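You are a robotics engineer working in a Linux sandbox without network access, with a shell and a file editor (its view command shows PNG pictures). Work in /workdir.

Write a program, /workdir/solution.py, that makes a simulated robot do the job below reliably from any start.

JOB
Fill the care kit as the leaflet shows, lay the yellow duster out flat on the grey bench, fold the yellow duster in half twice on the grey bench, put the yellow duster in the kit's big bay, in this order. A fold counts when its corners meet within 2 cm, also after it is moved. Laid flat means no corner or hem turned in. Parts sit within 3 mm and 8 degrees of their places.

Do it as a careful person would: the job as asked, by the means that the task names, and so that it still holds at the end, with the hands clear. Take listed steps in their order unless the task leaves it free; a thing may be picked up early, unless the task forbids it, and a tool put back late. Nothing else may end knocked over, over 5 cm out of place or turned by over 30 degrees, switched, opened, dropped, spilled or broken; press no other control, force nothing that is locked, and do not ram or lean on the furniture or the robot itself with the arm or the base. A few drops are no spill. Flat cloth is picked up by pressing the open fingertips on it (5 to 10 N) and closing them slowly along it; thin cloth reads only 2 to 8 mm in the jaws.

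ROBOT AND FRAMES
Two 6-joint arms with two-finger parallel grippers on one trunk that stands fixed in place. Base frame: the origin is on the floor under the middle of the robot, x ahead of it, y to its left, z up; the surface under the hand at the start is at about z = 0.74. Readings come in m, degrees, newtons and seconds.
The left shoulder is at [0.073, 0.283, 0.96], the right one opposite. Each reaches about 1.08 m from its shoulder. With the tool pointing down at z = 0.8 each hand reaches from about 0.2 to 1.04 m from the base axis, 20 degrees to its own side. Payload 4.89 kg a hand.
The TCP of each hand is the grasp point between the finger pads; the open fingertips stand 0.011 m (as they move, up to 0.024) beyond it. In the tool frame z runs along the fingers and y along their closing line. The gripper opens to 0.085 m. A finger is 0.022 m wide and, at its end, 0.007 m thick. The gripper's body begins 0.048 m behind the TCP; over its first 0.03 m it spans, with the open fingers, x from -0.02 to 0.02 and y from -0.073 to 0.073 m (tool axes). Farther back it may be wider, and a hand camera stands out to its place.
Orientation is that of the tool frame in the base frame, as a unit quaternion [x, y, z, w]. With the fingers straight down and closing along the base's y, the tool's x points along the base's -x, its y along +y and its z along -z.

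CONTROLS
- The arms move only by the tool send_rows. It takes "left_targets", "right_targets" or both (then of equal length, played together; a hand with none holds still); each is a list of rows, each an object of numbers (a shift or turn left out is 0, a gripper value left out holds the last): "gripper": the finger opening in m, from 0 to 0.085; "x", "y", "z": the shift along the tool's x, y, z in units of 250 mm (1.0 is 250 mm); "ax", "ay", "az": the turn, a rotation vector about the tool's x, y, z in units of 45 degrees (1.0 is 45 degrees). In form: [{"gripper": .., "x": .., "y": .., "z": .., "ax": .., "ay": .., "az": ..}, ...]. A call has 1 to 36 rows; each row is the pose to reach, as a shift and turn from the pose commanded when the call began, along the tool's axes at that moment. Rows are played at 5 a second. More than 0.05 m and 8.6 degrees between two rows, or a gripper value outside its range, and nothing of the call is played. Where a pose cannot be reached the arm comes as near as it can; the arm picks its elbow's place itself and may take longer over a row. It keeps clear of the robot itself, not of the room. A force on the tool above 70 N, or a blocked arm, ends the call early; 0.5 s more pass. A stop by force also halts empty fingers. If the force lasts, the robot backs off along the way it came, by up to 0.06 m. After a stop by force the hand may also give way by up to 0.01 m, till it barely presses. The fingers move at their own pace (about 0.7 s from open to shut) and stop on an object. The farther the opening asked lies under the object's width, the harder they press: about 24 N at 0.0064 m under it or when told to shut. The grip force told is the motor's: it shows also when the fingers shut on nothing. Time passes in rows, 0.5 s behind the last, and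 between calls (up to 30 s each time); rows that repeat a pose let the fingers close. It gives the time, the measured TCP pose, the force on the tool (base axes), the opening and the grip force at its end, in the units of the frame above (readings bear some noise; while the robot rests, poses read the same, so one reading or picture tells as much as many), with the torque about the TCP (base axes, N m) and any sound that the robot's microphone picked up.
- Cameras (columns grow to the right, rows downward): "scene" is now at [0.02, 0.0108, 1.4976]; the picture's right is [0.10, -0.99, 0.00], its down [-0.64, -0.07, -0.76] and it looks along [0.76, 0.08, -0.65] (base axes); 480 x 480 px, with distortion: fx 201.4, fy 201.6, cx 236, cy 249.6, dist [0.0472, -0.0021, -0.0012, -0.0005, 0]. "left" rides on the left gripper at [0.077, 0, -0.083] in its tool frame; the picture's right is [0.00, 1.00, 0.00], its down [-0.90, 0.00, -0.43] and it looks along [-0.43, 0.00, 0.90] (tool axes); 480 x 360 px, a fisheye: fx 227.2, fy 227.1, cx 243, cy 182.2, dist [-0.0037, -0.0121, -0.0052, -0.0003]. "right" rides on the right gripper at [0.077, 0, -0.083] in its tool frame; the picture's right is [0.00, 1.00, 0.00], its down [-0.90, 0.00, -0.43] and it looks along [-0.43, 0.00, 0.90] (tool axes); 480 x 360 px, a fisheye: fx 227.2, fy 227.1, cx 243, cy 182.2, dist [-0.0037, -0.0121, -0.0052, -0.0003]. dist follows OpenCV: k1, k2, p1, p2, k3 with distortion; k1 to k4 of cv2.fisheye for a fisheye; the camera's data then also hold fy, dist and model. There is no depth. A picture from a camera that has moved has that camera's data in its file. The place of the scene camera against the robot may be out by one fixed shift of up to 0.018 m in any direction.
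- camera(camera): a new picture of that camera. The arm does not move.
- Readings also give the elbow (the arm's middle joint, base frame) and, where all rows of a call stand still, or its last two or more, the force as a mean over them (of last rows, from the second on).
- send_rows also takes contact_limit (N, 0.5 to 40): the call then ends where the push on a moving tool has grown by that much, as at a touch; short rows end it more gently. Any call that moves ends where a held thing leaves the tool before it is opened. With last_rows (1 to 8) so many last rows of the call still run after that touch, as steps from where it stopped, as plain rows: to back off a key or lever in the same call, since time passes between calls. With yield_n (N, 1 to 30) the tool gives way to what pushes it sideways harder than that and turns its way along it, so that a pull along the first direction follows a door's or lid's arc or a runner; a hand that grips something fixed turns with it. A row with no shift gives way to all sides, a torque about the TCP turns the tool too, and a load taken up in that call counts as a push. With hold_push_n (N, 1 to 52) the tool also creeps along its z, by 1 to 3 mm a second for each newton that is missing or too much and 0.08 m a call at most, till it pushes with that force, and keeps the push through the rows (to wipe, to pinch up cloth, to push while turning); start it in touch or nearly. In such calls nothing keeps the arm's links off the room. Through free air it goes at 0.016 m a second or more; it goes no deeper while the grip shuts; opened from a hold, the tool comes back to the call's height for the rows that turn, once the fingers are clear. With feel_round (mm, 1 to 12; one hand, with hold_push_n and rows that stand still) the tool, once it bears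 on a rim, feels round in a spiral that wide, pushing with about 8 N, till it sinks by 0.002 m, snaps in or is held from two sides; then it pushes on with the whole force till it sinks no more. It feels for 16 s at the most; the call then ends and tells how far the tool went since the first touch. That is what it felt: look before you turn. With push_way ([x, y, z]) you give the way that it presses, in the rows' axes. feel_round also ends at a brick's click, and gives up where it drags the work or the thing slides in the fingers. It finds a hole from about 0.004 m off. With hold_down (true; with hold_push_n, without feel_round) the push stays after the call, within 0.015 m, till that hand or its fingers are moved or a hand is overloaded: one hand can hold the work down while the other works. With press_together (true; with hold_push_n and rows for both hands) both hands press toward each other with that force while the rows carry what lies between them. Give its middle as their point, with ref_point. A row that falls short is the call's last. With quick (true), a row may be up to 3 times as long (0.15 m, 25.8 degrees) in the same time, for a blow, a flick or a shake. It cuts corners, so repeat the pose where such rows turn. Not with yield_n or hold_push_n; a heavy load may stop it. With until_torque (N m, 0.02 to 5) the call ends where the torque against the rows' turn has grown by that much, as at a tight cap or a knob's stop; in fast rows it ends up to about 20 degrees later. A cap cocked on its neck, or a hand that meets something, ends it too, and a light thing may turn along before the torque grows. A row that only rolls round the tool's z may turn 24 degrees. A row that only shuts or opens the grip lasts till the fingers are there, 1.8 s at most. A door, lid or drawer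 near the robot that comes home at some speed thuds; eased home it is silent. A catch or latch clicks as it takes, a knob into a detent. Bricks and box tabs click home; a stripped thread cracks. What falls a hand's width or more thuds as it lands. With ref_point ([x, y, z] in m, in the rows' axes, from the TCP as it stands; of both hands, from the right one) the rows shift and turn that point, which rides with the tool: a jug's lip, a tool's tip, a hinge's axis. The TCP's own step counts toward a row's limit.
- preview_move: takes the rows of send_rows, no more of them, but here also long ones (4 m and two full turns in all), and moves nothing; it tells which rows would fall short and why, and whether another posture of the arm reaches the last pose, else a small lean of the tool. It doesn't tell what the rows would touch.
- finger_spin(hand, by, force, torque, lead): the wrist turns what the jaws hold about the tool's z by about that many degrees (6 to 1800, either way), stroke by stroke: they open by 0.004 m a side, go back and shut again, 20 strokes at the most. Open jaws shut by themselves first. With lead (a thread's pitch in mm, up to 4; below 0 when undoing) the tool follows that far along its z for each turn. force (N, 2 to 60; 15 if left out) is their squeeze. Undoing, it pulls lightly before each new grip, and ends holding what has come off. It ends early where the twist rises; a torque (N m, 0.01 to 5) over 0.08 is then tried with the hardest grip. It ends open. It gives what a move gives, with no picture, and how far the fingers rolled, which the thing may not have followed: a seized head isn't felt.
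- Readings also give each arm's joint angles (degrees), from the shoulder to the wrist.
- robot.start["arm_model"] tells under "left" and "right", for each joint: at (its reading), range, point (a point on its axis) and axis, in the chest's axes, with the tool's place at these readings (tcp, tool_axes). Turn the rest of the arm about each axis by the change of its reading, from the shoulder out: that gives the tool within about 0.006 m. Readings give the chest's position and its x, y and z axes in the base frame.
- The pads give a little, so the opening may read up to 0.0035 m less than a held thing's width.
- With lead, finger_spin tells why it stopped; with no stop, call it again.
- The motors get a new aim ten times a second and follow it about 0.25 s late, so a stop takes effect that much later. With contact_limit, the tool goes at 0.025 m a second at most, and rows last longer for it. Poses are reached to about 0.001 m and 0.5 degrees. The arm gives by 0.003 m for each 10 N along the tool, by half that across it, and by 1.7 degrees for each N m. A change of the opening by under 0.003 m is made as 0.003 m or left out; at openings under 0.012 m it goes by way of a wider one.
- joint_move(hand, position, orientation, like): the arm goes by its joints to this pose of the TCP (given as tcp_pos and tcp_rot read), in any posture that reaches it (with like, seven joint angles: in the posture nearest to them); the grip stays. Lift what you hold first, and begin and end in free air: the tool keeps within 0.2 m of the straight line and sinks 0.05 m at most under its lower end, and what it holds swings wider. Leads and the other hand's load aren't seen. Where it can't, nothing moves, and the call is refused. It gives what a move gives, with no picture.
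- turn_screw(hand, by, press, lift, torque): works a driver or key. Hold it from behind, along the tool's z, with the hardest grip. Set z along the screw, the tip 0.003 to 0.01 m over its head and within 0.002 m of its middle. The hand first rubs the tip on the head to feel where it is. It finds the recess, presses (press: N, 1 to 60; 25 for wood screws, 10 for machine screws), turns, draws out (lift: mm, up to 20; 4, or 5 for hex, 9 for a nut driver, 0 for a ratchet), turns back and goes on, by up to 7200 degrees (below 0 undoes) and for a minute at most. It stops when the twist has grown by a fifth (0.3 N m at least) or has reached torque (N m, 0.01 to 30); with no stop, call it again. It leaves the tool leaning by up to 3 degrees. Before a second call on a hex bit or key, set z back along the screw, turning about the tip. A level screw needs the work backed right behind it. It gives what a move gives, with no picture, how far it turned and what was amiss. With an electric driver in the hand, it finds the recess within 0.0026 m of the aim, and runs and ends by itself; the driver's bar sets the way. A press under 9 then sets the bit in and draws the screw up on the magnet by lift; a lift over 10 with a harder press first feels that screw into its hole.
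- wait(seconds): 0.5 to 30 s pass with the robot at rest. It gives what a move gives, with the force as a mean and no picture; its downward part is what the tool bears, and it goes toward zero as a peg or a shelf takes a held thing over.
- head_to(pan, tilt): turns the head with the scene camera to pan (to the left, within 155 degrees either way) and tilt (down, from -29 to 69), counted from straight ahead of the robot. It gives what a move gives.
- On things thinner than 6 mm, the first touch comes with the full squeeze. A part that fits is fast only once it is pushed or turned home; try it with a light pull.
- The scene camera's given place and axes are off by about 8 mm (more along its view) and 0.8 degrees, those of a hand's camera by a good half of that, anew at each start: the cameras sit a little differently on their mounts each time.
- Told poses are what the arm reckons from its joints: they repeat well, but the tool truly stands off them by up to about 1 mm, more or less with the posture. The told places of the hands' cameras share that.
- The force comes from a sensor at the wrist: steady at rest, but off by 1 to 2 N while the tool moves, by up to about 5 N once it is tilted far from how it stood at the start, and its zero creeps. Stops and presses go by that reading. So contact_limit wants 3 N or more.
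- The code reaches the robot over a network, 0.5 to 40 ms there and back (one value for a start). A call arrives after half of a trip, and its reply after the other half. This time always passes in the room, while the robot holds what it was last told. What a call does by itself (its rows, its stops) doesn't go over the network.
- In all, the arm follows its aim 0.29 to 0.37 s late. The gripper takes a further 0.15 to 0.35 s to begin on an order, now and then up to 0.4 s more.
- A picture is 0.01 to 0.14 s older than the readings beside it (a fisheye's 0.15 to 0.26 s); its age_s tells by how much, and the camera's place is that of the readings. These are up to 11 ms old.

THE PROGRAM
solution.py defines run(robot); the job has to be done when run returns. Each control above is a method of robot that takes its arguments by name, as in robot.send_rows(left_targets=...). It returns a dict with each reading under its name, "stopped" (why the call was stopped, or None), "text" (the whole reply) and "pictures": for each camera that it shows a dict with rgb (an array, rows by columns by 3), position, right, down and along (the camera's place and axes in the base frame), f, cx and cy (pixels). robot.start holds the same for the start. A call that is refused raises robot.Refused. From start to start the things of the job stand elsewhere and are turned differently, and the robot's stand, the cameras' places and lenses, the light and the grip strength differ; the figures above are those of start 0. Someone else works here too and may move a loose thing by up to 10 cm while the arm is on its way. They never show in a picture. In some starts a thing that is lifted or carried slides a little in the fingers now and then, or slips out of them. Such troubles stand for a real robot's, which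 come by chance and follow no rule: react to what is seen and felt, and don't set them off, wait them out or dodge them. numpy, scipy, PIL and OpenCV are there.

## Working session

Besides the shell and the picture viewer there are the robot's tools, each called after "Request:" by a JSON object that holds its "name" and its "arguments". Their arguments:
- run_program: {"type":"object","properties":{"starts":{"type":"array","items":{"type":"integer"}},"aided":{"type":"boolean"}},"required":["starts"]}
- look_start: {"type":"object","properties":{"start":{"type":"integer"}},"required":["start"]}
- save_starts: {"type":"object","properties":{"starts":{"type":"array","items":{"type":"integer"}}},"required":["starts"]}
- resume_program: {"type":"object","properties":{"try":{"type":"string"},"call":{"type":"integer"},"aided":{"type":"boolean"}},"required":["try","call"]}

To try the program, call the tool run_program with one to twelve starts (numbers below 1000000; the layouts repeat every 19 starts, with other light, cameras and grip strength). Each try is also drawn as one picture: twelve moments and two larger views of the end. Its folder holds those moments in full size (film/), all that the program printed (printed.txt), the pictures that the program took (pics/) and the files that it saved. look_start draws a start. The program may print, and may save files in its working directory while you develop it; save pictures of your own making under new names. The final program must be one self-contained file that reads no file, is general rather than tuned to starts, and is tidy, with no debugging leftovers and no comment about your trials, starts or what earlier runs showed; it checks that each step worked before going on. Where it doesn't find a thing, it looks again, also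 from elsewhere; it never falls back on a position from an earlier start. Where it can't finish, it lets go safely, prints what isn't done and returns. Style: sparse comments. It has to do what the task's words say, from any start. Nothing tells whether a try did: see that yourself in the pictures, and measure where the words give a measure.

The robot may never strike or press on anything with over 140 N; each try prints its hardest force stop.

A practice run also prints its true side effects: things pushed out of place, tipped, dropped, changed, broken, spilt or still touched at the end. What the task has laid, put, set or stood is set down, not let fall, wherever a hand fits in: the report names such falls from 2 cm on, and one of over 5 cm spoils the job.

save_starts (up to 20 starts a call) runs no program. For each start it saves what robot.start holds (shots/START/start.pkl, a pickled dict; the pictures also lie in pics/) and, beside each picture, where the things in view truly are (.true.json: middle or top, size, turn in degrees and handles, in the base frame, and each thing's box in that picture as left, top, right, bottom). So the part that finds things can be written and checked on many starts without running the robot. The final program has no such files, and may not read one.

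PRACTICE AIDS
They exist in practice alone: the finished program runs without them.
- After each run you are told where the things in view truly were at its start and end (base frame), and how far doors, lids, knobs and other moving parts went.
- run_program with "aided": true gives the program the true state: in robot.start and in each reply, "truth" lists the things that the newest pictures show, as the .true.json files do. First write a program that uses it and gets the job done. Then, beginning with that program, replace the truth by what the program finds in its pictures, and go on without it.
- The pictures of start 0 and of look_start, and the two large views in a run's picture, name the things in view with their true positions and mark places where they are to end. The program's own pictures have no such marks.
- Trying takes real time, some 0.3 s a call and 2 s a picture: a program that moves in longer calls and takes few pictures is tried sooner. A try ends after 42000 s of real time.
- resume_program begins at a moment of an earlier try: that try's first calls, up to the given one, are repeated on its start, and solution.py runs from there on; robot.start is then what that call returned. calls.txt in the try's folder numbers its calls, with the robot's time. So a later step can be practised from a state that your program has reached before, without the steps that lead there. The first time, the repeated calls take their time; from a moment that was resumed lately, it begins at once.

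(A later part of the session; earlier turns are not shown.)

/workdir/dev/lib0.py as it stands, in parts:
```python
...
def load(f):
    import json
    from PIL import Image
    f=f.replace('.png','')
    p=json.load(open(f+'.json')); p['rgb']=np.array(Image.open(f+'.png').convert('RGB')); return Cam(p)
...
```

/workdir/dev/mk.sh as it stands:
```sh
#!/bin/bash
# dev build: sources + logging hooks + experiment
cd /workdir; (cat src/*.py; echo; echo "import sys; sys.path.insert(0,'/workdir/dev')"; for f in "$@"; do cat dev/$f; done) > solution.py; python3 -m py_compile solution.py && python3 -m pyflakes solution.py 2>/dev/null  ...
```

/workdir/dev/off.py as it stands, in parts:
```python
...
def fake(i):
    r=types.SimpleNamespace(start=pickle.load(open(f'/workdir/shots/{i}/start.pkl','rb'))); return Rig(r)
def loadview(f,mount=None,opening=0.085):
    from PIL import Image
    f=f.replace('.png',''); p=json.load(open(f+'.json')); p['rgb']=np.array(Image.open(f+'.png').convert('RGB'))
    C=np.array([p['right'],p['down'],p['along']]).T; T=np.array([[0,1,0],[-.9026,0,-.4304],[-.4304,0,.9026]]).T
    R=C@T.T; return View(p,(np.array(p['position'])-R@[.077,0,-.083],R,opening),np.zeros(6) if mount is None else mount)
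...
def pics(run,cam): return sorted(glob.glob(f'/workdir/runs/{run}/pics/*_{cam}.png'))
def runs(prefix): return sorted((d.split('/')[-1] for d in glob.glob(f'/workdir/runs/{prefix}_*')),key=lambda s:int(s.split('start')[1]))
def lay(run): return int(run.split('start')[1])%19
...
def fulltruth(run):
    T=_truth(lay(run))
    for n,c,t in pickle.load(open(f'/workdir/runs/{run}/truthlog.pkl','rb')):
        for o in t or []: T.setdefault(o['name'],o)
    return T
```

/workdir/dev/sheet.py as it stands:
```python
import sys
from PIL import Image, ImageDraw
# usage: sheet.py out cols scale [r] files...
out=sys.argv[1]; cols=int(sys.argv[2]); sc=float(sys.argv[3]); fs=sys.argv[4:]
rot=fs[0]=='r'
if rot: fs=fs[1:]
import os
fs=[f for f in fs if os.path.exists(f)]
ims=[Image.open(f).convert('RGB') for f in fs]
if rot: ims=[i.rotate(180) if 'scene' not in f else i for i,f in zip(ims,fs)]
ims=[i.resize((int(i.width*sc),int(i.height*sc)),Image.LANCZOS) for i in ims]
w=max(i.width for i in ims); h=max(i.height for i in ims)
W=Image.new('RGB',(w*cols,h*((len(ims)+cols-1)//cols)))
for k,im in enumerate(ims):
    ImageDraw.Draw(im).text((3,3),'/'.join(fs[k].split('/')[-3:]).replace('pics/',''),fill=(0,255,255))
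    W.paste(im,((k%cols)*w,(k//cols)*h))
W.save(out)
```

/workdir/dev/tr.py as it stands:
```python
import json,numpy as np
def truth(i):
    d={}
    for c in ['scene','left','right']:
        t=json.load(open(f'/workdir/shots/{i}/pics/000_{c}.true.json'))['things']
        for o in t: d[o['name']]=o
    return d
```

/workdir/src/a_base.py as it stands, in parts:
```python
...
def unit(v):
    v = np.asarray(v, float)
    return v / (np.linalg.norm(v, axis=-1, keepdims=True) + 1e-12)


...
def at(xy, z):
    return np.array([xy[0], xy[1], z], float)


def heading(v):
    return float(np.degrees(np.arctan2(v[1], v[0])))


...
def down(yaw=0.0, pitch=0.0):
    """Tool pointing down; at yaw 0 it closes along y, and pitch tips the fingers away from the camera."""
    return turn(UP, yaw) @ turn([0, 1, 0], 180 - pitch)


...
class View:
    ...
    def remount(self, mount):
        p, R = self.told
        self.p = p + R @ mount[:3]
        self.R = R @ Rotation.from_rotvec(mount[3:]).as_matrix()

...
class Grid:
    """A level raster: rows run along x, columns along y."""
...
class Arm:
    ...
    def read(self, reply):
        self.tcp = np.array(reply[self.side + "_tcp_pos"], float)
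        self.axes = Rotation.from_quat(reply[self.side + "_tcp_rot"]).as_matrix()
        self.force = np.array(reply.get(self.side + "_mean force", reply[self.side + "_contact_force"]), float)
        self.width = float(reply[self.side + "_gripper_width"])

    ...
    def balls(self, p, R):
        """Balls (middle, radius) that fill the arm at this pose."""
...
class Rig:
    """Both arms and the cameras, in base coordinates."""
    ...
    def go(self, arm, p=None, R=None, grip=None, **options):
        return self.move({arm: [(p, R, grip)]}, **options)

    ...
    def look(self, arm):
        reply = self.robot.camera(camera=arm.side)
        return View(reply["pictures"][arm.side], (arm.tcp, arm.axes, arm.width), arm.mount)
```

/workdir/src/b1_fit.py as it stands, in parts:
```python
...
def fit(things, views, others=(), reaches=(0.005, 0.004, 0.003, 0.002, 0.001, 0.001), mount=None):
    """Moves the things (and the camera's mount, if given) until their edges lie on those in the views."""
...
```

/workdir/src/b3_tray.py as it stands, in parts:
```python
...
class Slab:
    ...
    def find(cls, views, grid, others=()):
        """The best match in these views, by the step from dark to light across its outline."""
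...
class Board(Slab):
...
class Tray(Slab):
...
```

```bash
cd /workdir/runs && for s in 19 25 32 35 36 37; do echo "== $s"; grep -v "^     \|^  File\|^    " 029_start$s/log.txt | sed -n '2,200p' | cut -c1-150 | grep -v "SEEK\|found\|tray went" | uniq | awk 'NR<=0{next}{print}' | tail -n +1 | grep -n "" | sed -n '1,14p' | cut -d: -f2- ; done 2>&1 | cut -c1-140
```

```text
== 19
[21 41s 56r] TAKE cream stick left [ 0.6015 -0.2699  0.7831] yaw -0 lean 0 open 0.04 worth 0.032
[30 65s 78r]   took w 0.0159 mark 0.80 err [0.3, -0.2, 0.1] tilt 0/0
[30 65s 78r] INSERT yaw 15 lean 0
[33 75s 93r]   hold mark 0.80 in hand [0.4, 0.0, 29.8] err [0.7, 0.6, 0.1] tilt 0/1 w 0.0159
[35 79s 97r]   lower False foot 13.7 [0.3 0.4 0.5]
[36 81s 100r]   lower True foot 6.0 [ 0.1 -0.1  1.5]
cream stick: it is not seen in its hole
cream stick: no hand can take it
cream stick: the left hand fell short
cream stick: no hand can take it
Traceback (most recent call last):
<run_path>.Trouble: the cream stick is not in the kit
== 25
cream stick: the left hand cannot get a view
Traceback (most recent call last):
<run_path>.Trouble: the cream stick is not in the kit
== 32
[21 40s 72r] TAKE cream stick left [ 0.5578 -0.3671  0.7831] yaw -0 lean 15 open 0.04 worth 0.026
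cream stick: it is not where it was
[33 74s 103r] TAKE cream stick left [ 0.5582 -0.3675  0.7831] yaw 0 lean 15 open 0.04 worth 0.026
cream stick: it is not where it was
[45 103s 128r] TAKE cream stick left [ 0.5583 -0.3673  0.783 ] yaw -0 lean 15 open 0.04 worth 0.025
cream stick: it is not where it was
[57 131s 155r] TAKE cream stick left [ 0.5581 -0.3673  0.783 ] yaw 0 lean 15 open 0.04 worth 0.025
cream stick: it is not where it was
[69 159s 182r] TAKE cream stick left [ 0.5584 -0.3673  0.783 ] yaw 0 lean 15 open 0.04 worth 0.025
cream stick: it is not where it was
[81 187s 207r] TAKE cream stick left [ 0.5585 -0.3672  0.783 ] yaw -0 lean 15 open 0.04 worth 0.025
cream stick: it is not where it was
[93 215s 233r] TAKE cream stick left [ 0.5584 -0.3671  0.783 ] yaw 0 lean 15 open 0.04 worth 0.025
cream stick: it is not where it was
== 35
[21 42s 75r] TAKE cream stick left [ 0.4831 -0.468   0.7831] yaw -105 lean 30 open 0.04 worth 0.017
[30 65s 97r]   took w 0.016 mark 0.84 err [-0.8, -0.0, 0.2] tilt 0/0
[30 65s 97r] INSERT yaw 0 lean 30
[33 75s 111r]   hold mark 0.84 in hand [6.8, -0.0, 36.4] err [-0.1, -0.4, -0.2] tilt 0/1 w 0.016
[35 78s 116r]   lower False foot 14.2 [-0.5  1.   0.8]
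[36 81s 119r]   lower True foot 6.0 [0.  0.6 1.4]
cream stick: it is not seen in its hole
[65 136s 180r] TAKE cream stick right [ 0.6378 -0.7673  0.775 ] yaw 0 lean 0 open 0.04 worth 0.032
cream stick: it is not where it was
[115 238s 284r] TAKE cream stick left [0.7363 0.3323 0.797 ] yaw -0 lean 0 open 0.04 worth 0.032
cream stick: it is not where it was
cream stick: the left hand cannot get a view
Traceback (most recent call last):
<run_path>.Trouble: the cream stick is not in the kit
== 36
cream stick: the left hand cannot get a view
Traceback (most recent call last):
<run_path>.Trouble: the cream stick is not in the kit
== 37
[21 42s 73r] TAKE cream stick left [ 0.6092 -0.2746  0.7831] yaw 30 lean 0 open 0.04 worth 0.031
[30 66s 94r]   took w 0.0155 mark 0.47 err [0.0, -1.6, 0.0] tilt 0/0
[30 66s 94r] INSERT yaw 15 lean 0
[33 75s 109r]   hold mark 0.47 in hand [-0.2, -0.0, 29.2] err [0.0, -0.4, 0.2] tilt 0/0 w 0.0155
cream stick: the tray is not in sight
[33 75s 110r] ABANDON
[35 80s 115r]   lower True foot 21.9 [ 0.2 -0.6  0.7]
[57 120s 162r] TAKE cream stick left [0.8055 0.5399 0.7717] yaw -189 lean 42 open 0.04 worth 0.032
[67 138s 181r]   took w 0.0155 mark 0.42 err [0.8, 0.4, 1.6] tilt 90/90
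[67 138s 181r] SET [0.896 0.5   0.775] yaw 20 lean 48
[69 144s 189r]   hold mark 0.42 in hand [13.1, 0.0, 38.2] err [-0.8, -1.3, -1.5] tilt 1/1 w 0.0155
[71 147s 193r]   lower True foot -1.0 [2.5 0.2 2.4]
[75 153s 198r] TAKE cream stick left [0.8965 0.5001 0.775 ] yaw 0 lean 0 open 0.04 worth 0.032
cream stick: it is not where it was
```

```bash
cd /workdir/runs && for d in 029_*; do echo "== $d"; grep -h "^[a-z<]" $d/log.txt | cut -c1-120 | uniq -c | head -8; done
```

```text
== 029_start19
      1 cream stick: it is not seen in its hole
     10 cream stick: no hand can take it
      1 cream stick: the left hand fell short
      2 cream stick: no hand can take it
      1 <run_path>.Trouble: the cream stick is not in the kit
== 029_start20
      1 cream stick: it is not seen in its hole
      1 green tin: it is not where it was
      1 <run_path>.Lost: the green tin is nowhere to be seen
== 029_start21
      1 brush: it is not seen in its hole
      1 <run_path>.Lost: the brush is nowhere to be seen
== 029_start25
     14 cream stick: the left hand cannot get a view
      1 <run_path>.Trouble: the cream stick is not in the kit
== 029_start26
      1 green tin: stopped in row 12 (left hand): the held thing left the tool; the commanded pose is now the measured one
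      1 green tin: stopped in row 15 (left hand): the held thing left the tool; the commanded pose is now the measured one
      1 green tin: it is not seen in its hole
      1 green tin: it is not where it was
      1 <run_path>.Lost: the green tin is nowhere to be seen
== 029_start29
      1 orange stick: it is not seen in its hole
      2 black stick: it is not where it was
     13 brush: the hand touched something on its way to it
      1 <run_path>.Trouble: the brush is not in the kit
== 029_start31
      1 orange stick: it is not seen in its hole
== 029_start32
     14 cream stick: it is not where it was
      1 <run_path>.Trouble: the cream stick is not in the kit
== 029_start34
      1 orange stick: stopped in row 12 (left hand): the held thing left the tool; the commanded pose is now the measured one
      1 red tin: stopped in row 5 (left hand): the held thing left the tool; the commanded pose is now the measured one
      1 green tin: stopped in row 11 (left hand): the arm was blocked (forearm on something outside); the commanded pose is now 
      1 <run_path>.Trouble: not all parts sit in the kit
== 029_start35
      1 cream stick: it is not seen in its hole
      2 cream stick: it is not where it was
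     11 cream stick: the left hand cannot get a view
      1 <run_path>.Trouble: the cream stick is not in the kit
== 029_start36
     14 cream stick: the left hand cannot get a view
      1 <run_path>.Trouble: the cream stick is not in the kit
== 029_start37
      1 cream stick: the tray is not in sight
      8 cream stick: it is not where it was
      1 cream stick: no hand can take it
      3 cream stick: it is not where it was
      1 <run_path>.Trouble: the cream stick is not in the kit
```

```bash
cd /workdir && cat runs/029_start32/pics/032_left.json 2>/dev/null | head -c 600; ls runs/029_start32/pics | head -30 | tr '\n' ' '; cat > dev/pic.py <<'E'
import sys,glob,pickle
def pic(run,n):
    d=f'/workdir/runs/{run}'; log=pickle.load(open(d+'/truthlog.pkl','rb')); fs=[f for f in sorted(glob.glob(d+'/pics/*.png'),key=lambda f:int(f.split('/')[-1].split('_')[0])) if '/000_' not in f]
    k=max(i for i,e in enumerate(log) if e[0]<=n); return fs[k]
if __name__=='__main__':
    for a in sys.argv[2:]: s,n=a.split(':'); print(pic(f'{sys.argv[1]}_start{s}',int(n)))
E
grep -B2 -A1 "not seen in its hole" runs/029_start{19,21}/log.txt | cut -c1-120;  grep -B2 -A1 "green tin: it is not" runs/029_start20/log.txt | cut -c1-150; grep -B3 -A2 "forearm" runs/029_start34/log.txt | cut -c1-250;  grep -B3 -A2 -m1 "touched some" runs/029_start29/log.txt | cut -c1-250
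```

```text
{"position": [0.4401, -0.369, 0.944], "right": [-0.0059, 1.0, -0.0063], "down": [0.7589, 0.0086, 0.6512], "along": [0.6512, -0.0009, -0.7589], "f": 227.2, "cx": 243.0, "cy": 182.2, "fy": 227.1, "dist": [-0.0037, -0.0121, -0.0052, -0.0003], "model": "fisheye", "age_s": 0.22}000_left.json 000_left.png 000_right.json 000_right.png 000_scene.json 000_scene.png 002_left.json 002_left.png 003_right.json 003_right.png 006_left.json 006_left.png 008_left.json 008_left.png 011_left.json 011_left.png 013_left.json 013_left.png 019_right.json 019_right.png 021_right.json 021_right.png 024_right.json 024_right.png 026_right.json 026_right.png 032_left.json 032_left.png 037_right.json 037_right.png runs/029_start19/log.txt-[35 79s 97r]   lower False foot 13.7 [0.3 0.4 0.5]
runs/029_start19/log.txt-[36 81s 100r]   lower True foot 6.0 [ 0.1 -0.1  1.5]
runs/029_start19/log.txt:cream stick: it is not seen in its hole
runs/029_start19/log.txt-[41 87s 107r] SEEK cream stick [ 0.6015 -0.2699  0.7831]
--
runs/029_start21/log.txt-   [107] send_rows: the left tool went since the first touch: [0.0001, -0.002, -0.0088]
runs/029_start21/log.txt-[108 260s 361r]   lower False foot 1.0 [-1.3  0.8  7.5]
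runs/029_start21/log.txt:brush: it is not seen in its hole
runs/029_start21/log.txt-[113 266s 367r] SEEK brush [ 0.7004 -0.3197  0.7882]
[259 499s 602r] INSPECT False [(0.69, 1.3, 1), (0.74, 0.5, 1), (0.79, 1.0, 0), (0.67, 0.7, 0), (0.71, 1.2, 1), (0.73, 3.3, 1), (0.6, 0.5, 1), (0.77, 0
[259 499s 602r] TAKE green tin left [0.7766 0.5143 0.7611] yaw -30 lean 30 open 0.074 worth 0.021
green tin: it is not where it was
[261 503s 606r] SEEK green tin [0.7766 0.5143 0.7611]
[286 542s 654r]   tray went 0.3 0.95
[286 542s 654r] INSPECT False [(0.7, 1.3, 2), (0.68, 1.0, 0), (0.75, 0.4, 0), (0.39, 0.2, 0), (0.64, 1.0, 1), (0.73, 0.4, 0), (0.77, 0.8, 1), (0.61, 3.1, 1)]
[286 542s 654r] TAKE green tin left [0.6766 0.5136 0.761 ] yaw -45 lean 30 open 0.074 worth 0.022
   [287] send_rows: the left forearm leant on something, up to 44 N | stops so far: 1 | stopped in row 11 (left hand): the arm was blocked (forearm on something outside); the commanded pose is now the measured one
green tin: stopped in row 11 (left hand): the arm was blocked (forearm on something outside); the commanded pose is now the measured one
[287 546s 658r] SEEK green tin [0.6766 0.5136 0.761 ]
   [288] send_rows: the left forearm leant on something, up to 15 N | stops so far: 1
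   [290] send_rows: stops so far: 1
   [292] send_rows: stops so far: 1
[202 431s 523r]   hold mark 0.63 in hand [25.5, -0.0, 12.8] err [-0.8, 2.1, 2.5] tilt 90/88 w 0.0284
[204 433s 526r]   lower True foot 1.0 [ 0.5 -0.3  1.1]
[208 439s 533r] TAKE brush left [0.6749 0.1402 0.754 ] yaw -269 lean 42 open 0.053 worth 0.018
brush: the hand touched something on its way to it
[214 454s 547r] ABANDON
[219 461s 557r] SEEK brush [0.6754 0.1958 0.7891]
```

```bash
cd /workdir && python3 dev/sheet.py dev/a.png 4 1 r $(python3 dev/pic.py 029 32:26 32:27 19:41 25:21 36:21 37:33 21:108 21:113 20:259 29:214 29:219 35:41); sed -n 1p runs/029_start34/log.txt | cut -c1-250; grep -c . runs/029_start34/log.txt; grep "front" runs/029_start*/log.txt | cut -c5-220
```

```text
[21 40s 73r] front 0.405 tray [0.6047 0.4344 0.762 ] 0.98 board 0.86 leaflet [0.9363 0.0879 0.74  ] 8 0.98 [0.932, 0.093, 0.873] [3.6, 1.9, -7.1, 2.9, -3.5, -2.9] [2.7, -3.9, 1.4, 3.7, 1.0, -0.9]
176
/029_start19/log.txt:[21 41s 56r] front 0.505 tray [0.7054 0.4351 0.762 ] 0.96 board 0.9 leaflet [1.0461 0.2282 0.74  ] 9 0.96 [1.043, 0.22, 0.873] [2.6, -1.1, -4.6, -7.2, 7.9, -7.5] [3.5, -4.3, -3.1, -4.3, 2.6, -4.3
/029_start20/log.txt:[21 42s 73r] front 0.503 tray [0.7045 0.4347 0.762 ] 0.98 board 0.95 leaflet [1.0632 0.168  0.74  ] -1 0.96 [1.059, 0.161, 0.873] [0.2, 0.5, 5.0, 1.8, 12.6, -13.4] [0.1, 3.0, -5.4, 2.2, 6.4, 2.1]
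/029_start21/log.txt:[21 40s 73r] front 0.405 tray [0.6048 0.3347 0.762 ] 0.97 board 0.88 leaflet [0.9195 0.0518 0.74  ] -5 0.95 [0.915, 0.045, 0.873] [-5.7, 0.9, -9.5, -2.6, 5.6, -4.9] [3.5, -0.4, -3.9, -2.1, -1.7, 
/029_start25/log.txt:[21 44s 76r] front 0.553 tray [0.755  0.2849 0.762 ] 1.0 board 0.57 leaflet [0.9533 0.3241 0.74  ] -2 0.2 [1.071, -0.018, 0.873] [-1.6, -5.0, 5.4, 1.1, 6.1, -9.6] [-4.5, -1.7, 2.7, 4.5, 3.3, -5.2
/029_start26/log.txt:[21 41s 72r] front 0.355 tray [0.5552 0.2856 0.762 ] 0.97 board 0.95 leaflet [0.8548 0.004  0.74  ] 2 0.98 [0.85, 0.002, 0.873] [-2.3, 4.5, 0.8, -1.9, 3.5, -18.2] [1.3, 3.7, 5.3, 1.5, 3.2, -0.3]
/029_start29/log.txt:[21 40s 63r] front 0.355 tray [0.5553 0.3349 0.762 ] 0.95 board 0.9 leaflet [0.856  0.1199 0.74  ] -4 0.93 [0.852, 0.115, 0.873] [-0.1, -0.7, 3.7, 1.5, 4.6, -0.8] [0.5, 2.9, 2.4, -7.2, 5.3, -10.1
/029_start31/log.txt:[21 41s 75r] front 0.555 tray [0.7549 0.4345 0.762 ] 0.98 board 0.91 leaflet [1.0757 0.18   0.74  ] 1 0.98 [1.073, 0.176, 0.873] [1.2, -1.0, 1.2, -3.4, -1.9, 0.4] [-2.3, 0.2, 1.5, -2.2, -4.9, -4.
/029_start32/log.txt:[21 40s 72r] front 0.451 tray [0.6901 0.3268 0.762 ] 0.24 board 0.92 leaflet [ 0.9527 -0.02    0.74  ] 0 0.56 [0.95, -0.017, 0.873] [-3.3, -4.8, 0.7, 0.0, 8.0, 3.0] [0.0, 1.2, -6.3, 1.3, -0.5, 0.
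/029_start34/log.txt:[21 40s 73r] front 0.405 tray [0.6047 0.4344 0.762 ] 0.98 board 0.86 leaflet [0.9363 0.0879 0.74  ] 8 0.98 [0.932, 0.093, 0.873] [3.6, 1.9, -7.1, 2.9, -3.5, -2.9] [2.7, -3.9, 1.4, 3.7, 1.0, -0.9]
/029_start35/log.txt:[21 42s 75r] front 0.405 tray [0.6047 0.2352 0.762 ] 0.98 board 0.93 leaflet [ 0.9286 -0.0399  0.74  ] 3 0.98 [0.926, -0.045, 0.873] [-1.3, 1.4, -2.2, -4.6, 12.5, -1.1] [0.3, 3.0, -1.2, 7.7, 2.4,
/029_start36/log.txt:[21 44s 73r] front 0.507 tray [0.705  0.2346 0.762 ] 0.99 board 0.41 leaflet [0.9568 0.28   0.74  ] -1 0.21 [1.0, -0.133, 0.873] [-0.4, -1.2, 4.0, 2.3, 3.8, -7.3] [1.0, -1.9, 8.0, 4.6, 2.9, -0.4]
/029_start37/log.txt:[21 42s 73r] front 0.501 tray [0.7084 0.4358 0.762 ] 0.5 board 0.94 leaflet [1.0442 0.0921 0.74  ] 3 0.62 [1.037, 0.095, 0.873] [-0.9, 1.2, 2.1, -7.7, 8.5, 4.3] [1.7, -3.1, -4.1, 10.2, -0.3, 8.5]
```

View /workdir/dev/a.png

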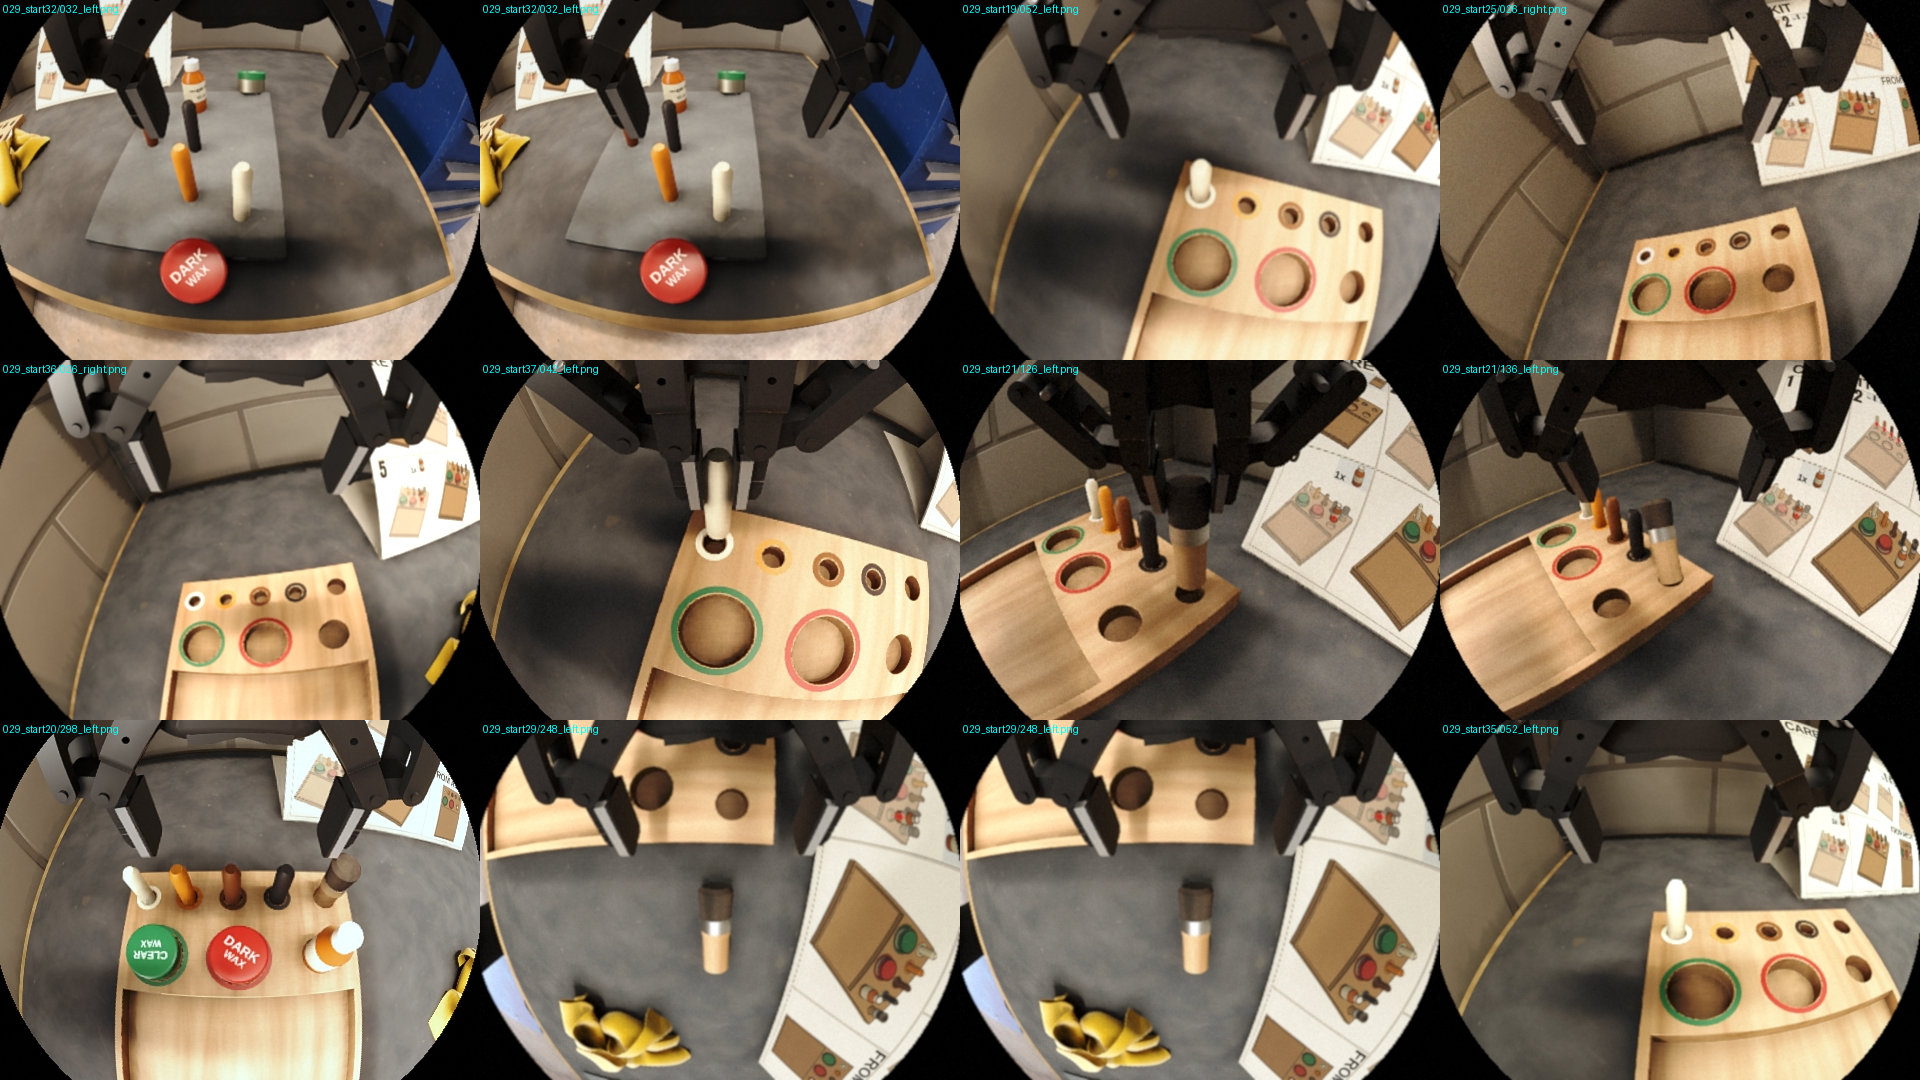

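```bash
cd /workdir/dev && python3 - <<'E'
exec(open('t.py').read().split('for r in')[0])
E
cat > t.py <<'E'
from off import *
def ray(f,uv):
    p=json.load(open(f+'.json')); K=np.array([[p['f'],0,p['cx']],[0,p['fy'],p['cy']],[0,0,1]]); u=np.array([[uv]],float)/1.3
    q=cv2.undistortPoints(u,K,np.array(p['dist']))[0,0]
    return np.array(p['position']),q[0]*np.array(p['right'])+q[1]*np.array(p['down'])+np.array(p['along'])
def hit(f,uv,k,v,b):
    o,d=ray('/workdir/shots/'+f,uv); return o+d*(v-o[k])/d[k]-[*b,0]
b16,b12=(.745,-.09),(.895,.11)
for y in .62,.65,.68,.7: print(y,hit('16/pics/000_scene',(85,305),1,-.09+y,b16),hit('12/pics/000_scene',(697-624,203),1,.11+y,b12),hit('16/pics/000_scene',(30,390),1,-.09+y,b16))
rig=fake(15); L=rig.left
R=down(-45,30); p=np.array([.6766,.5136,.785])-R[:,2]*.045
c,r=L.balls(p,R); print(c[26]-[.745,.11,0],c[27]-[.745,.11,0],[(round((c[k:k+9,1]+r[k:k+9]).max()-.11,3)) for k in range(0,81,9)])
E
python3 t.py; ls ../runs/029_start34/film; python3 sheet.py a.png 3 1.3 ../runs/029_start34/film/*1[01]* ../shots/15/pics/000_scene.png
```

```text
0.62 [-0.2135  0.62    0.9856] [-0.2158  0.62    0.9628] [-0.4507  0.62    0.982 ]
0.65 [-0.1844  0.65    0.9581] [-0.1876  0.65    0.9415] [-0.4347  0.65    0.9543]
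0.68 [-0.1552  0.68    0.9306] [-0.1593  0.68    0.9202] [-0.4188  0.68    0.9266]
0.7 [-0.1358  0.7     0.9123] [-0.1405  0.7     0.9059] [-0.4082  0.7     0.9082]
[-0.3281  0.5583  1.0235] [-0.3395  0.5747  1.0235] [np.float64(0.375), np.float64(0.488), np.float64(0.603), np.float64(0.617), np.float64(0.547), np.float64(0.554), np.float64(0.5), np.float64(0.52), np.float64(0.459)]
00_0s.png
01_31s.png
02_63s.png
03_91s.png
04_124s.png
05_166s.png
06_210s.png
07_264s.png
08_328s.png
09_410s.png
10_510s.png
11_614s.png
```

View /workdir/dev/a.png

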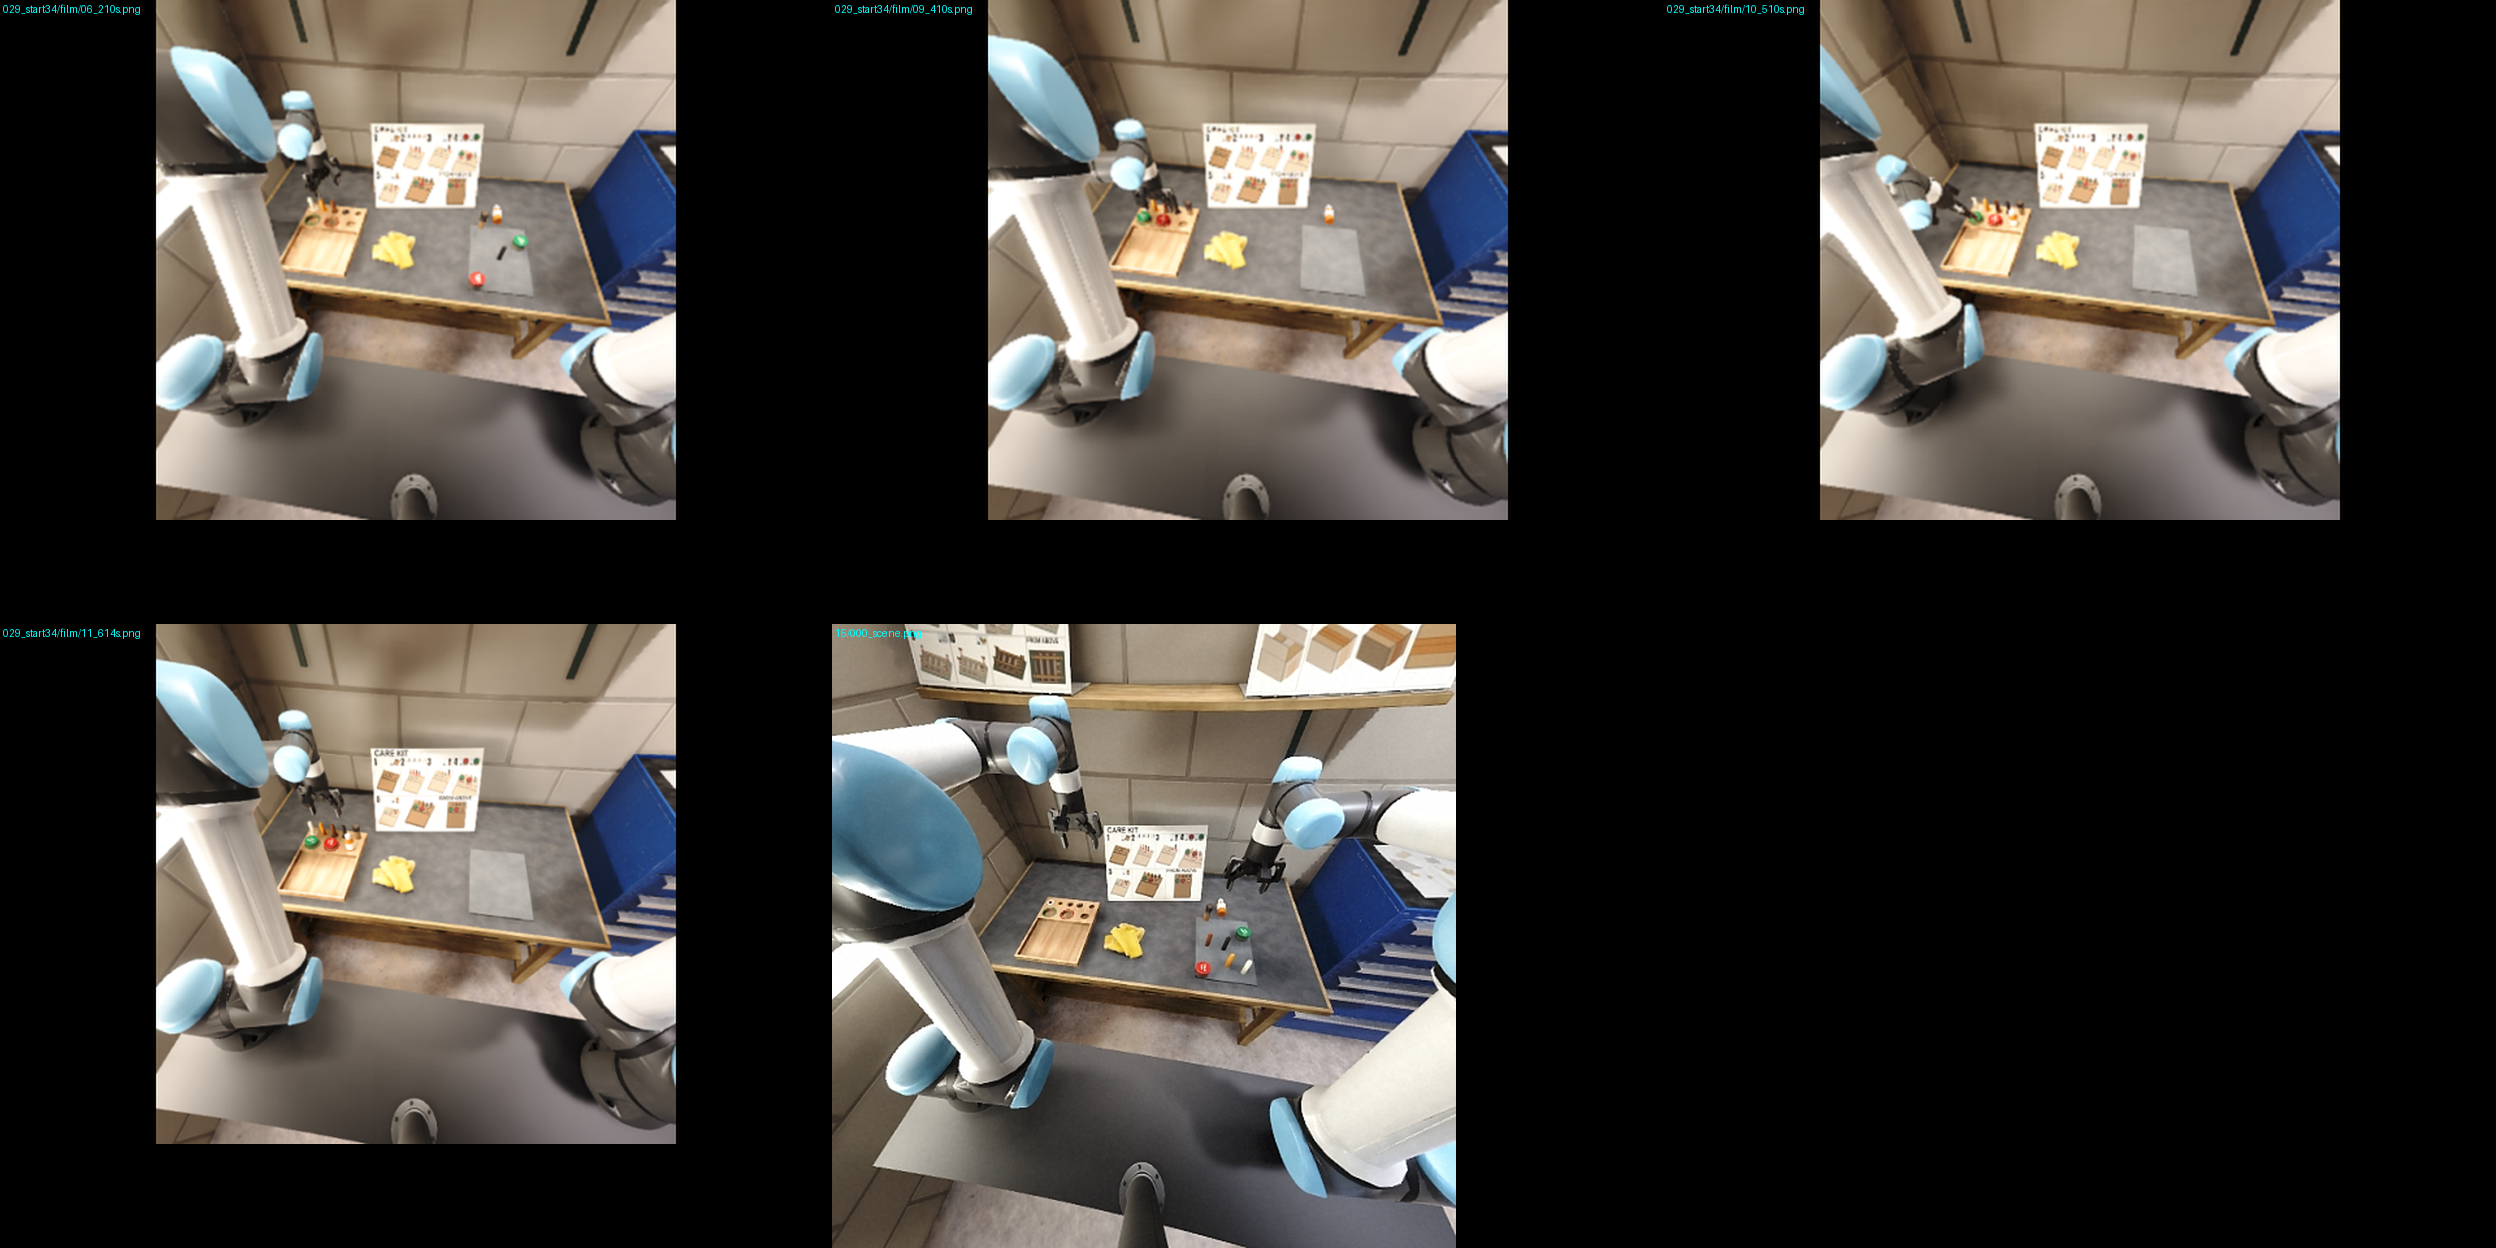

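```bash
cd /workdir && cat > dev/exp12.py <<'E'
from dbg import *
@quiet
def run(robot):
    rig=Rig(robot); L=rig.left
    for x,y,z in (0.6,0.36,1.02),(0.6,0.36,0.9),(0.42,0.33,1.05):
        rig.go(L,at([x,y],z),down(90,35),rest=2); rig.look(L)
E
dev/mk.sh exp12.py
```

```text
(no output)
```

Request:
{"name": "run_program", "arguments": {"starts": [34], "aided": true}}

```text
start 34: the program ran to its end; ended at 8 s after 6 calls; force stops 0; side effects: none; picture: runs/030_start34/film.png
truly, at the start (base frame, m): green wax tin middle [0.665, -0.286, 0.766], turned 21.0 degrees; red wax tin middle [0.477, -0.132, 0.766], turned -179.0 degrees; oil bottle middle [0.82, -0.216, 0.757], turned 90.0 degrees; cream filler stick middle [0.5, -0.277, 0.783], turned -90.0 degrees; orange filler stick middle [0.52, -0.223, 0.783], turned -90.0 degrees; brown filler stick middle [0.605, -0.153, 0.783], turned -90.0 degrees; black filler stick middle [0.595, -0.215, 0.783], turned -90.0 degrees; round wax brush middle [0.745, -0.151, 0.788], turned -141.0 degrees; yellow duster middle [0.579, 0.161, 0.761], its own corners [[0.636, 0.185, 0.741], [0.66, 0.102, 0.741], [0.574, 0.181, 0.803], [0.603, 0.251, 0.741]], 20% lying open; grey bench top [0.745, 0.11, 0.74], turned -90.0 degrees; kit's big bay top [0.544, 0.435, 0.746], turned -90.0 degrees; care kit tray middle [0.605, 0.435, 0.751], turned -90.0 degrees; polish parts board middle [0.605, -0.215, 0.744], turned -90.0 degrees
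truly, at the end (base frame, m): green wax tin middle [0.665, -0.286, 0.766], turned 21.0 degrees; red wax tin middle [0.477, -0.132, 0.766], turned -179.0 degrees; oil bottle middle [0.82, -0.216, 0.757], turned 90.0 degrees; cream filler stick middle [0.5, -0.277, 0.783], turned -90.0 degrees; orange filler stick middle [0.52, -0.223, 0.783], turned -90.0 degrees; brown filler stick middle [0.605, -0.153, 0.783], turned -90.0 degrees; black filler stick middle [0.595, -0.215, 0.783], turned -90.0 degrees; round wax brush middle [0.745, -0.151, 0.788], turned -141.0 degrees; yellow duster middle [0.579, 0.161, 0.761], its own corners [[0.636, 0.185, 0.741], [0.66, 0.102, 0.741], [0.574, 0.181, 0.803], [0.603, 0.251, 0.741]], 20% lying open; grey bench top [0.745, 0.11, 0.74], turned -90.0 degrees; kit's big bay top [0.544, 0.435, 0.746], turned -90.0 degrees; polish parts board middle [0.605, -0.215, 0.744], turned -90.0 degrees; care kit tray middle [0.605, 0.435, 0.751], turned -90.0 degrees
```

```bash
cd /workdir && cat runs/030_start34/log.txt; ls runs/030_start34/pics; python3 dev/sheet.py dev/a.png 3 1.3 r $(ls runs/030_start34/pics/*_left.png | tail -3)
```

```text
000_left.json
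000_left.png
000_right.json
000_right.png
000_scene.json
000_scene.png
002_left.json
002_left.png
005_left.json
005_left.png
007_left.json
007_left.png
```

View /workdir/dev/a.png

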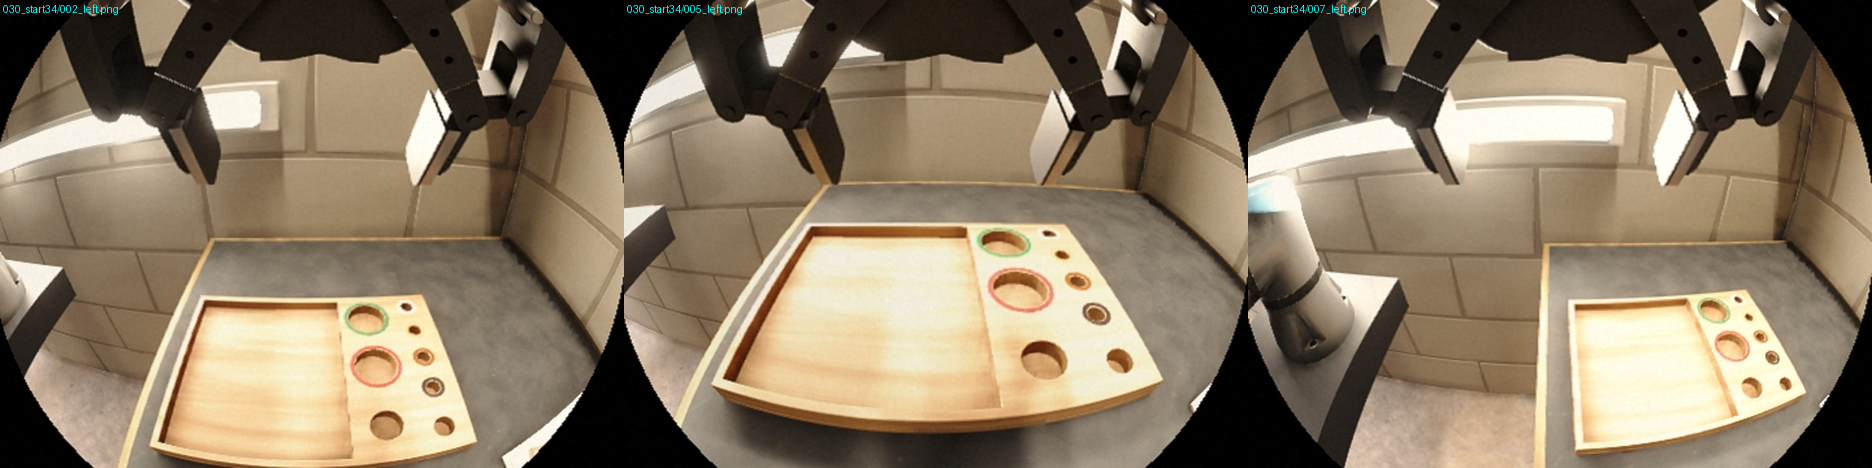

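```bash
cd /workdir/dev && cat > t.py <<'E'
from off import *
def ray(f,uv):
    p=json.load(open('/workdir/runs/030_start34/pics/'+f+'_left.json')); K=np.array([[p['f'],0,p['cx']],[0,p['fy'],p['cy']],[0,0,1]]); u=(np.array([624,468])-np.array([[uv]],float))/1.3-.5
    q=cv2.fisheye.undistortPoints(u,K,np.array(p['dist']))[0,0]
    return np.array(p['position']),unit(q[0]*np.array(p['right'])+q[1]*np.array(p['down'])+np.array(p['along']))
def tri(*a):
    A=0;b=0
    for f,uv in a:
        o,d=ray(f,uv); M=np.eye(3)-np.outer(d,d); A=A+M; b=b+M@o
    return np.linalg.solve(A,b)-[.745,.11,0]
print(tri(('002',(261,92)),('007',(365,110))),tri(('002',(261,127)),('007',(365,141))),tri(('002',(279,83)),('007',(379,99))),tri(('002',(279,131)),('007',(378,146))),'brick',tri(('002',(415,160)),('007',(509,170))))
for r in ['029_start32','029_start37','029_start25','029_start36']:
    b=truth(lay(r))['grey bench']['top']; L,R=pics(r,'left'),pics(r,'right'); whole=Grid([.3,-.8],[1.2,.8],.004)
    vs=[loadview(f) for f in L[1:6]]
    for v in ([vs[0]],vs[1:]):
        t=Tray.find(v,whole); print(r,len(v),t.p-[b[0]-.14,b[1]+.325,0],heading(t.R[:,0]),t.sharp)
E
python3 t.py
```

```text
[-0.2212  0.6399  1.023 ] [-0.2211  0.6263  0.9662] [-0.1922  0.6597  1.0404] [-0.1928  0.6407  0.9552] brick [-0.0139  0.4758  0.9634]
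029_start32 1 [-0.0022 -0.0086  0.762 ] 0.14291486904376233 0.92690057
029_start32 4 [ 0.0348 -0.0047  0.762 ] -0.35473078905894445 0.15527295
029_start37 1 [-0.0059 -0.0033  0.762 ] 0.5667955801618295 0.8596054
029_start37 4 [0.0116 0.0017 0.762 ] -3.2427550266154066 0.20618112
029_start25 1 [ 0.0097 -0.0027  0.762 ] 0.2592358035067115 0.7802718
029_start25 4 [0.0051 0.0005 0.762 ] -0.5365724073494889 0.4889311
029_start36 1 [ 0.0031 -0.0016  0.762 ] -0.7025149690611907 0.795607
029_start36 4 [ 0.0017 -0.0006  0.762 ] -0.2501428257495399 0.59063256
```

```bash
cd /workdir/dev && cat > t.py <<'E'
from off import *
import time
whole=Grid([.3,-.8],[1.2,.8],.004)
for r in runs('029')+runs('023')[3:4]:
    b=truth(lay(r))['grey bench']['top']; L,R=pics(r,'left'),pics(r,'right'); out=[]
    vs=[loadview(f) for f in L[1:6]]
    t0=Tray.find(vs[:1],whole)
    for shift in (0,0),(.006,.004),(-.006,-.004):
      for reaches in [(.01,.008,.006,.005,.004,.003,.002,.001,.001)]:
        t=Tray(t0.p[:2]+shift,heading(t0.R[:,0])); m=np.zeros(6)
        for v in vs: v.remount(m)
        fit([t],vs,reaches=reaches,mount=m); out.append('%s %.2f'%(((t.p-[b[0]-.14,b[1]+.325,0])[:2]*1000).round(1),t.sharp))
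    v=loadview(R[1]); g=Grid([.3,-.8],[1.2,t.p[1]-.3],.004); bd=Board.find([v],g); T=fulltruth(r)['polish parts board']['centre']
    print(r,*out,'board',((bd.p-T)[:2]*1000).round(),'%.2f'%bd.sharp)
E
python3 t.py
```

```text
029_start19 [0.4 0.2] 0.95 [0.4 0.2] 0.95 [0.4 0.2] 0.95 board [ 3. -4.] 0.86
029_start20 [-0.5 -0.1] 0.98 [-0.5 -0.1] 0.98 [-0.5 -0.1] 0.98 board [-0. -3.] 0.53
029_start21 [-0.2 -0.3] 0.97 [-0.2 -0.3] 0.97 [-0.2 -0.3] 0.97 board [ 1. -2.] 0.68
029_start25 [-0.   0.2] 0.99 [-0.   0.2] 0.99 [-0.   0.2] 0.99 board [-2.  2.] 0.79
029_start26 [0.2 0.5] 0.97 [0.2 0.5] 0.97 [0.2 0.5] 0.97 board [-6. -3.] 0.87
029_start29 [ 0.3 -0.1] 0.94 [ 0.3 -0.1] 0.94 [ 0.3 -0.1] 0.94 board [-7.  0.] 0.85
029_start31 [-0.1 -0.5] 0.97 [-0.1 -0.5] 0.97 [-0.1 -0.5] 0.97 board [-2.  5.] 0.83
029_start32 [ 0.  -0.4] 0.97 [ 0.  -0.4] 0.97 [ 0.  -0.4] 0.97 board [1. 2.] 0.48
029_start34 [-0.3 -0.4] 0.97 [-0.3 -0.4] 0.97 [-0.3 -0.4] 0.97 board [ 4. -2.] 0.73
029_start35 [-0.4  0.2] 0.98 [-0.4  0.2] 0.98 [-0.4  0.2] 0.98 board [ 2. -3.] 0.84
029_start36 [-0.  -0.4] 0.98 [-0.  -0.4] 0.98 [-0.  -0.4] 0.98 board [ 2. -7.] 0.79
029_start37 [-0.  0.] 0.98 [-0.  0.] 0.98 [-0.  0.] 0.98 board [ 8. -2.] 0.78
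023_start24 [0.  0.1] 0.98 [0.  0.1] 0.98 [0.  0.1] 0.98 board [-1.  1.] 0.89
```

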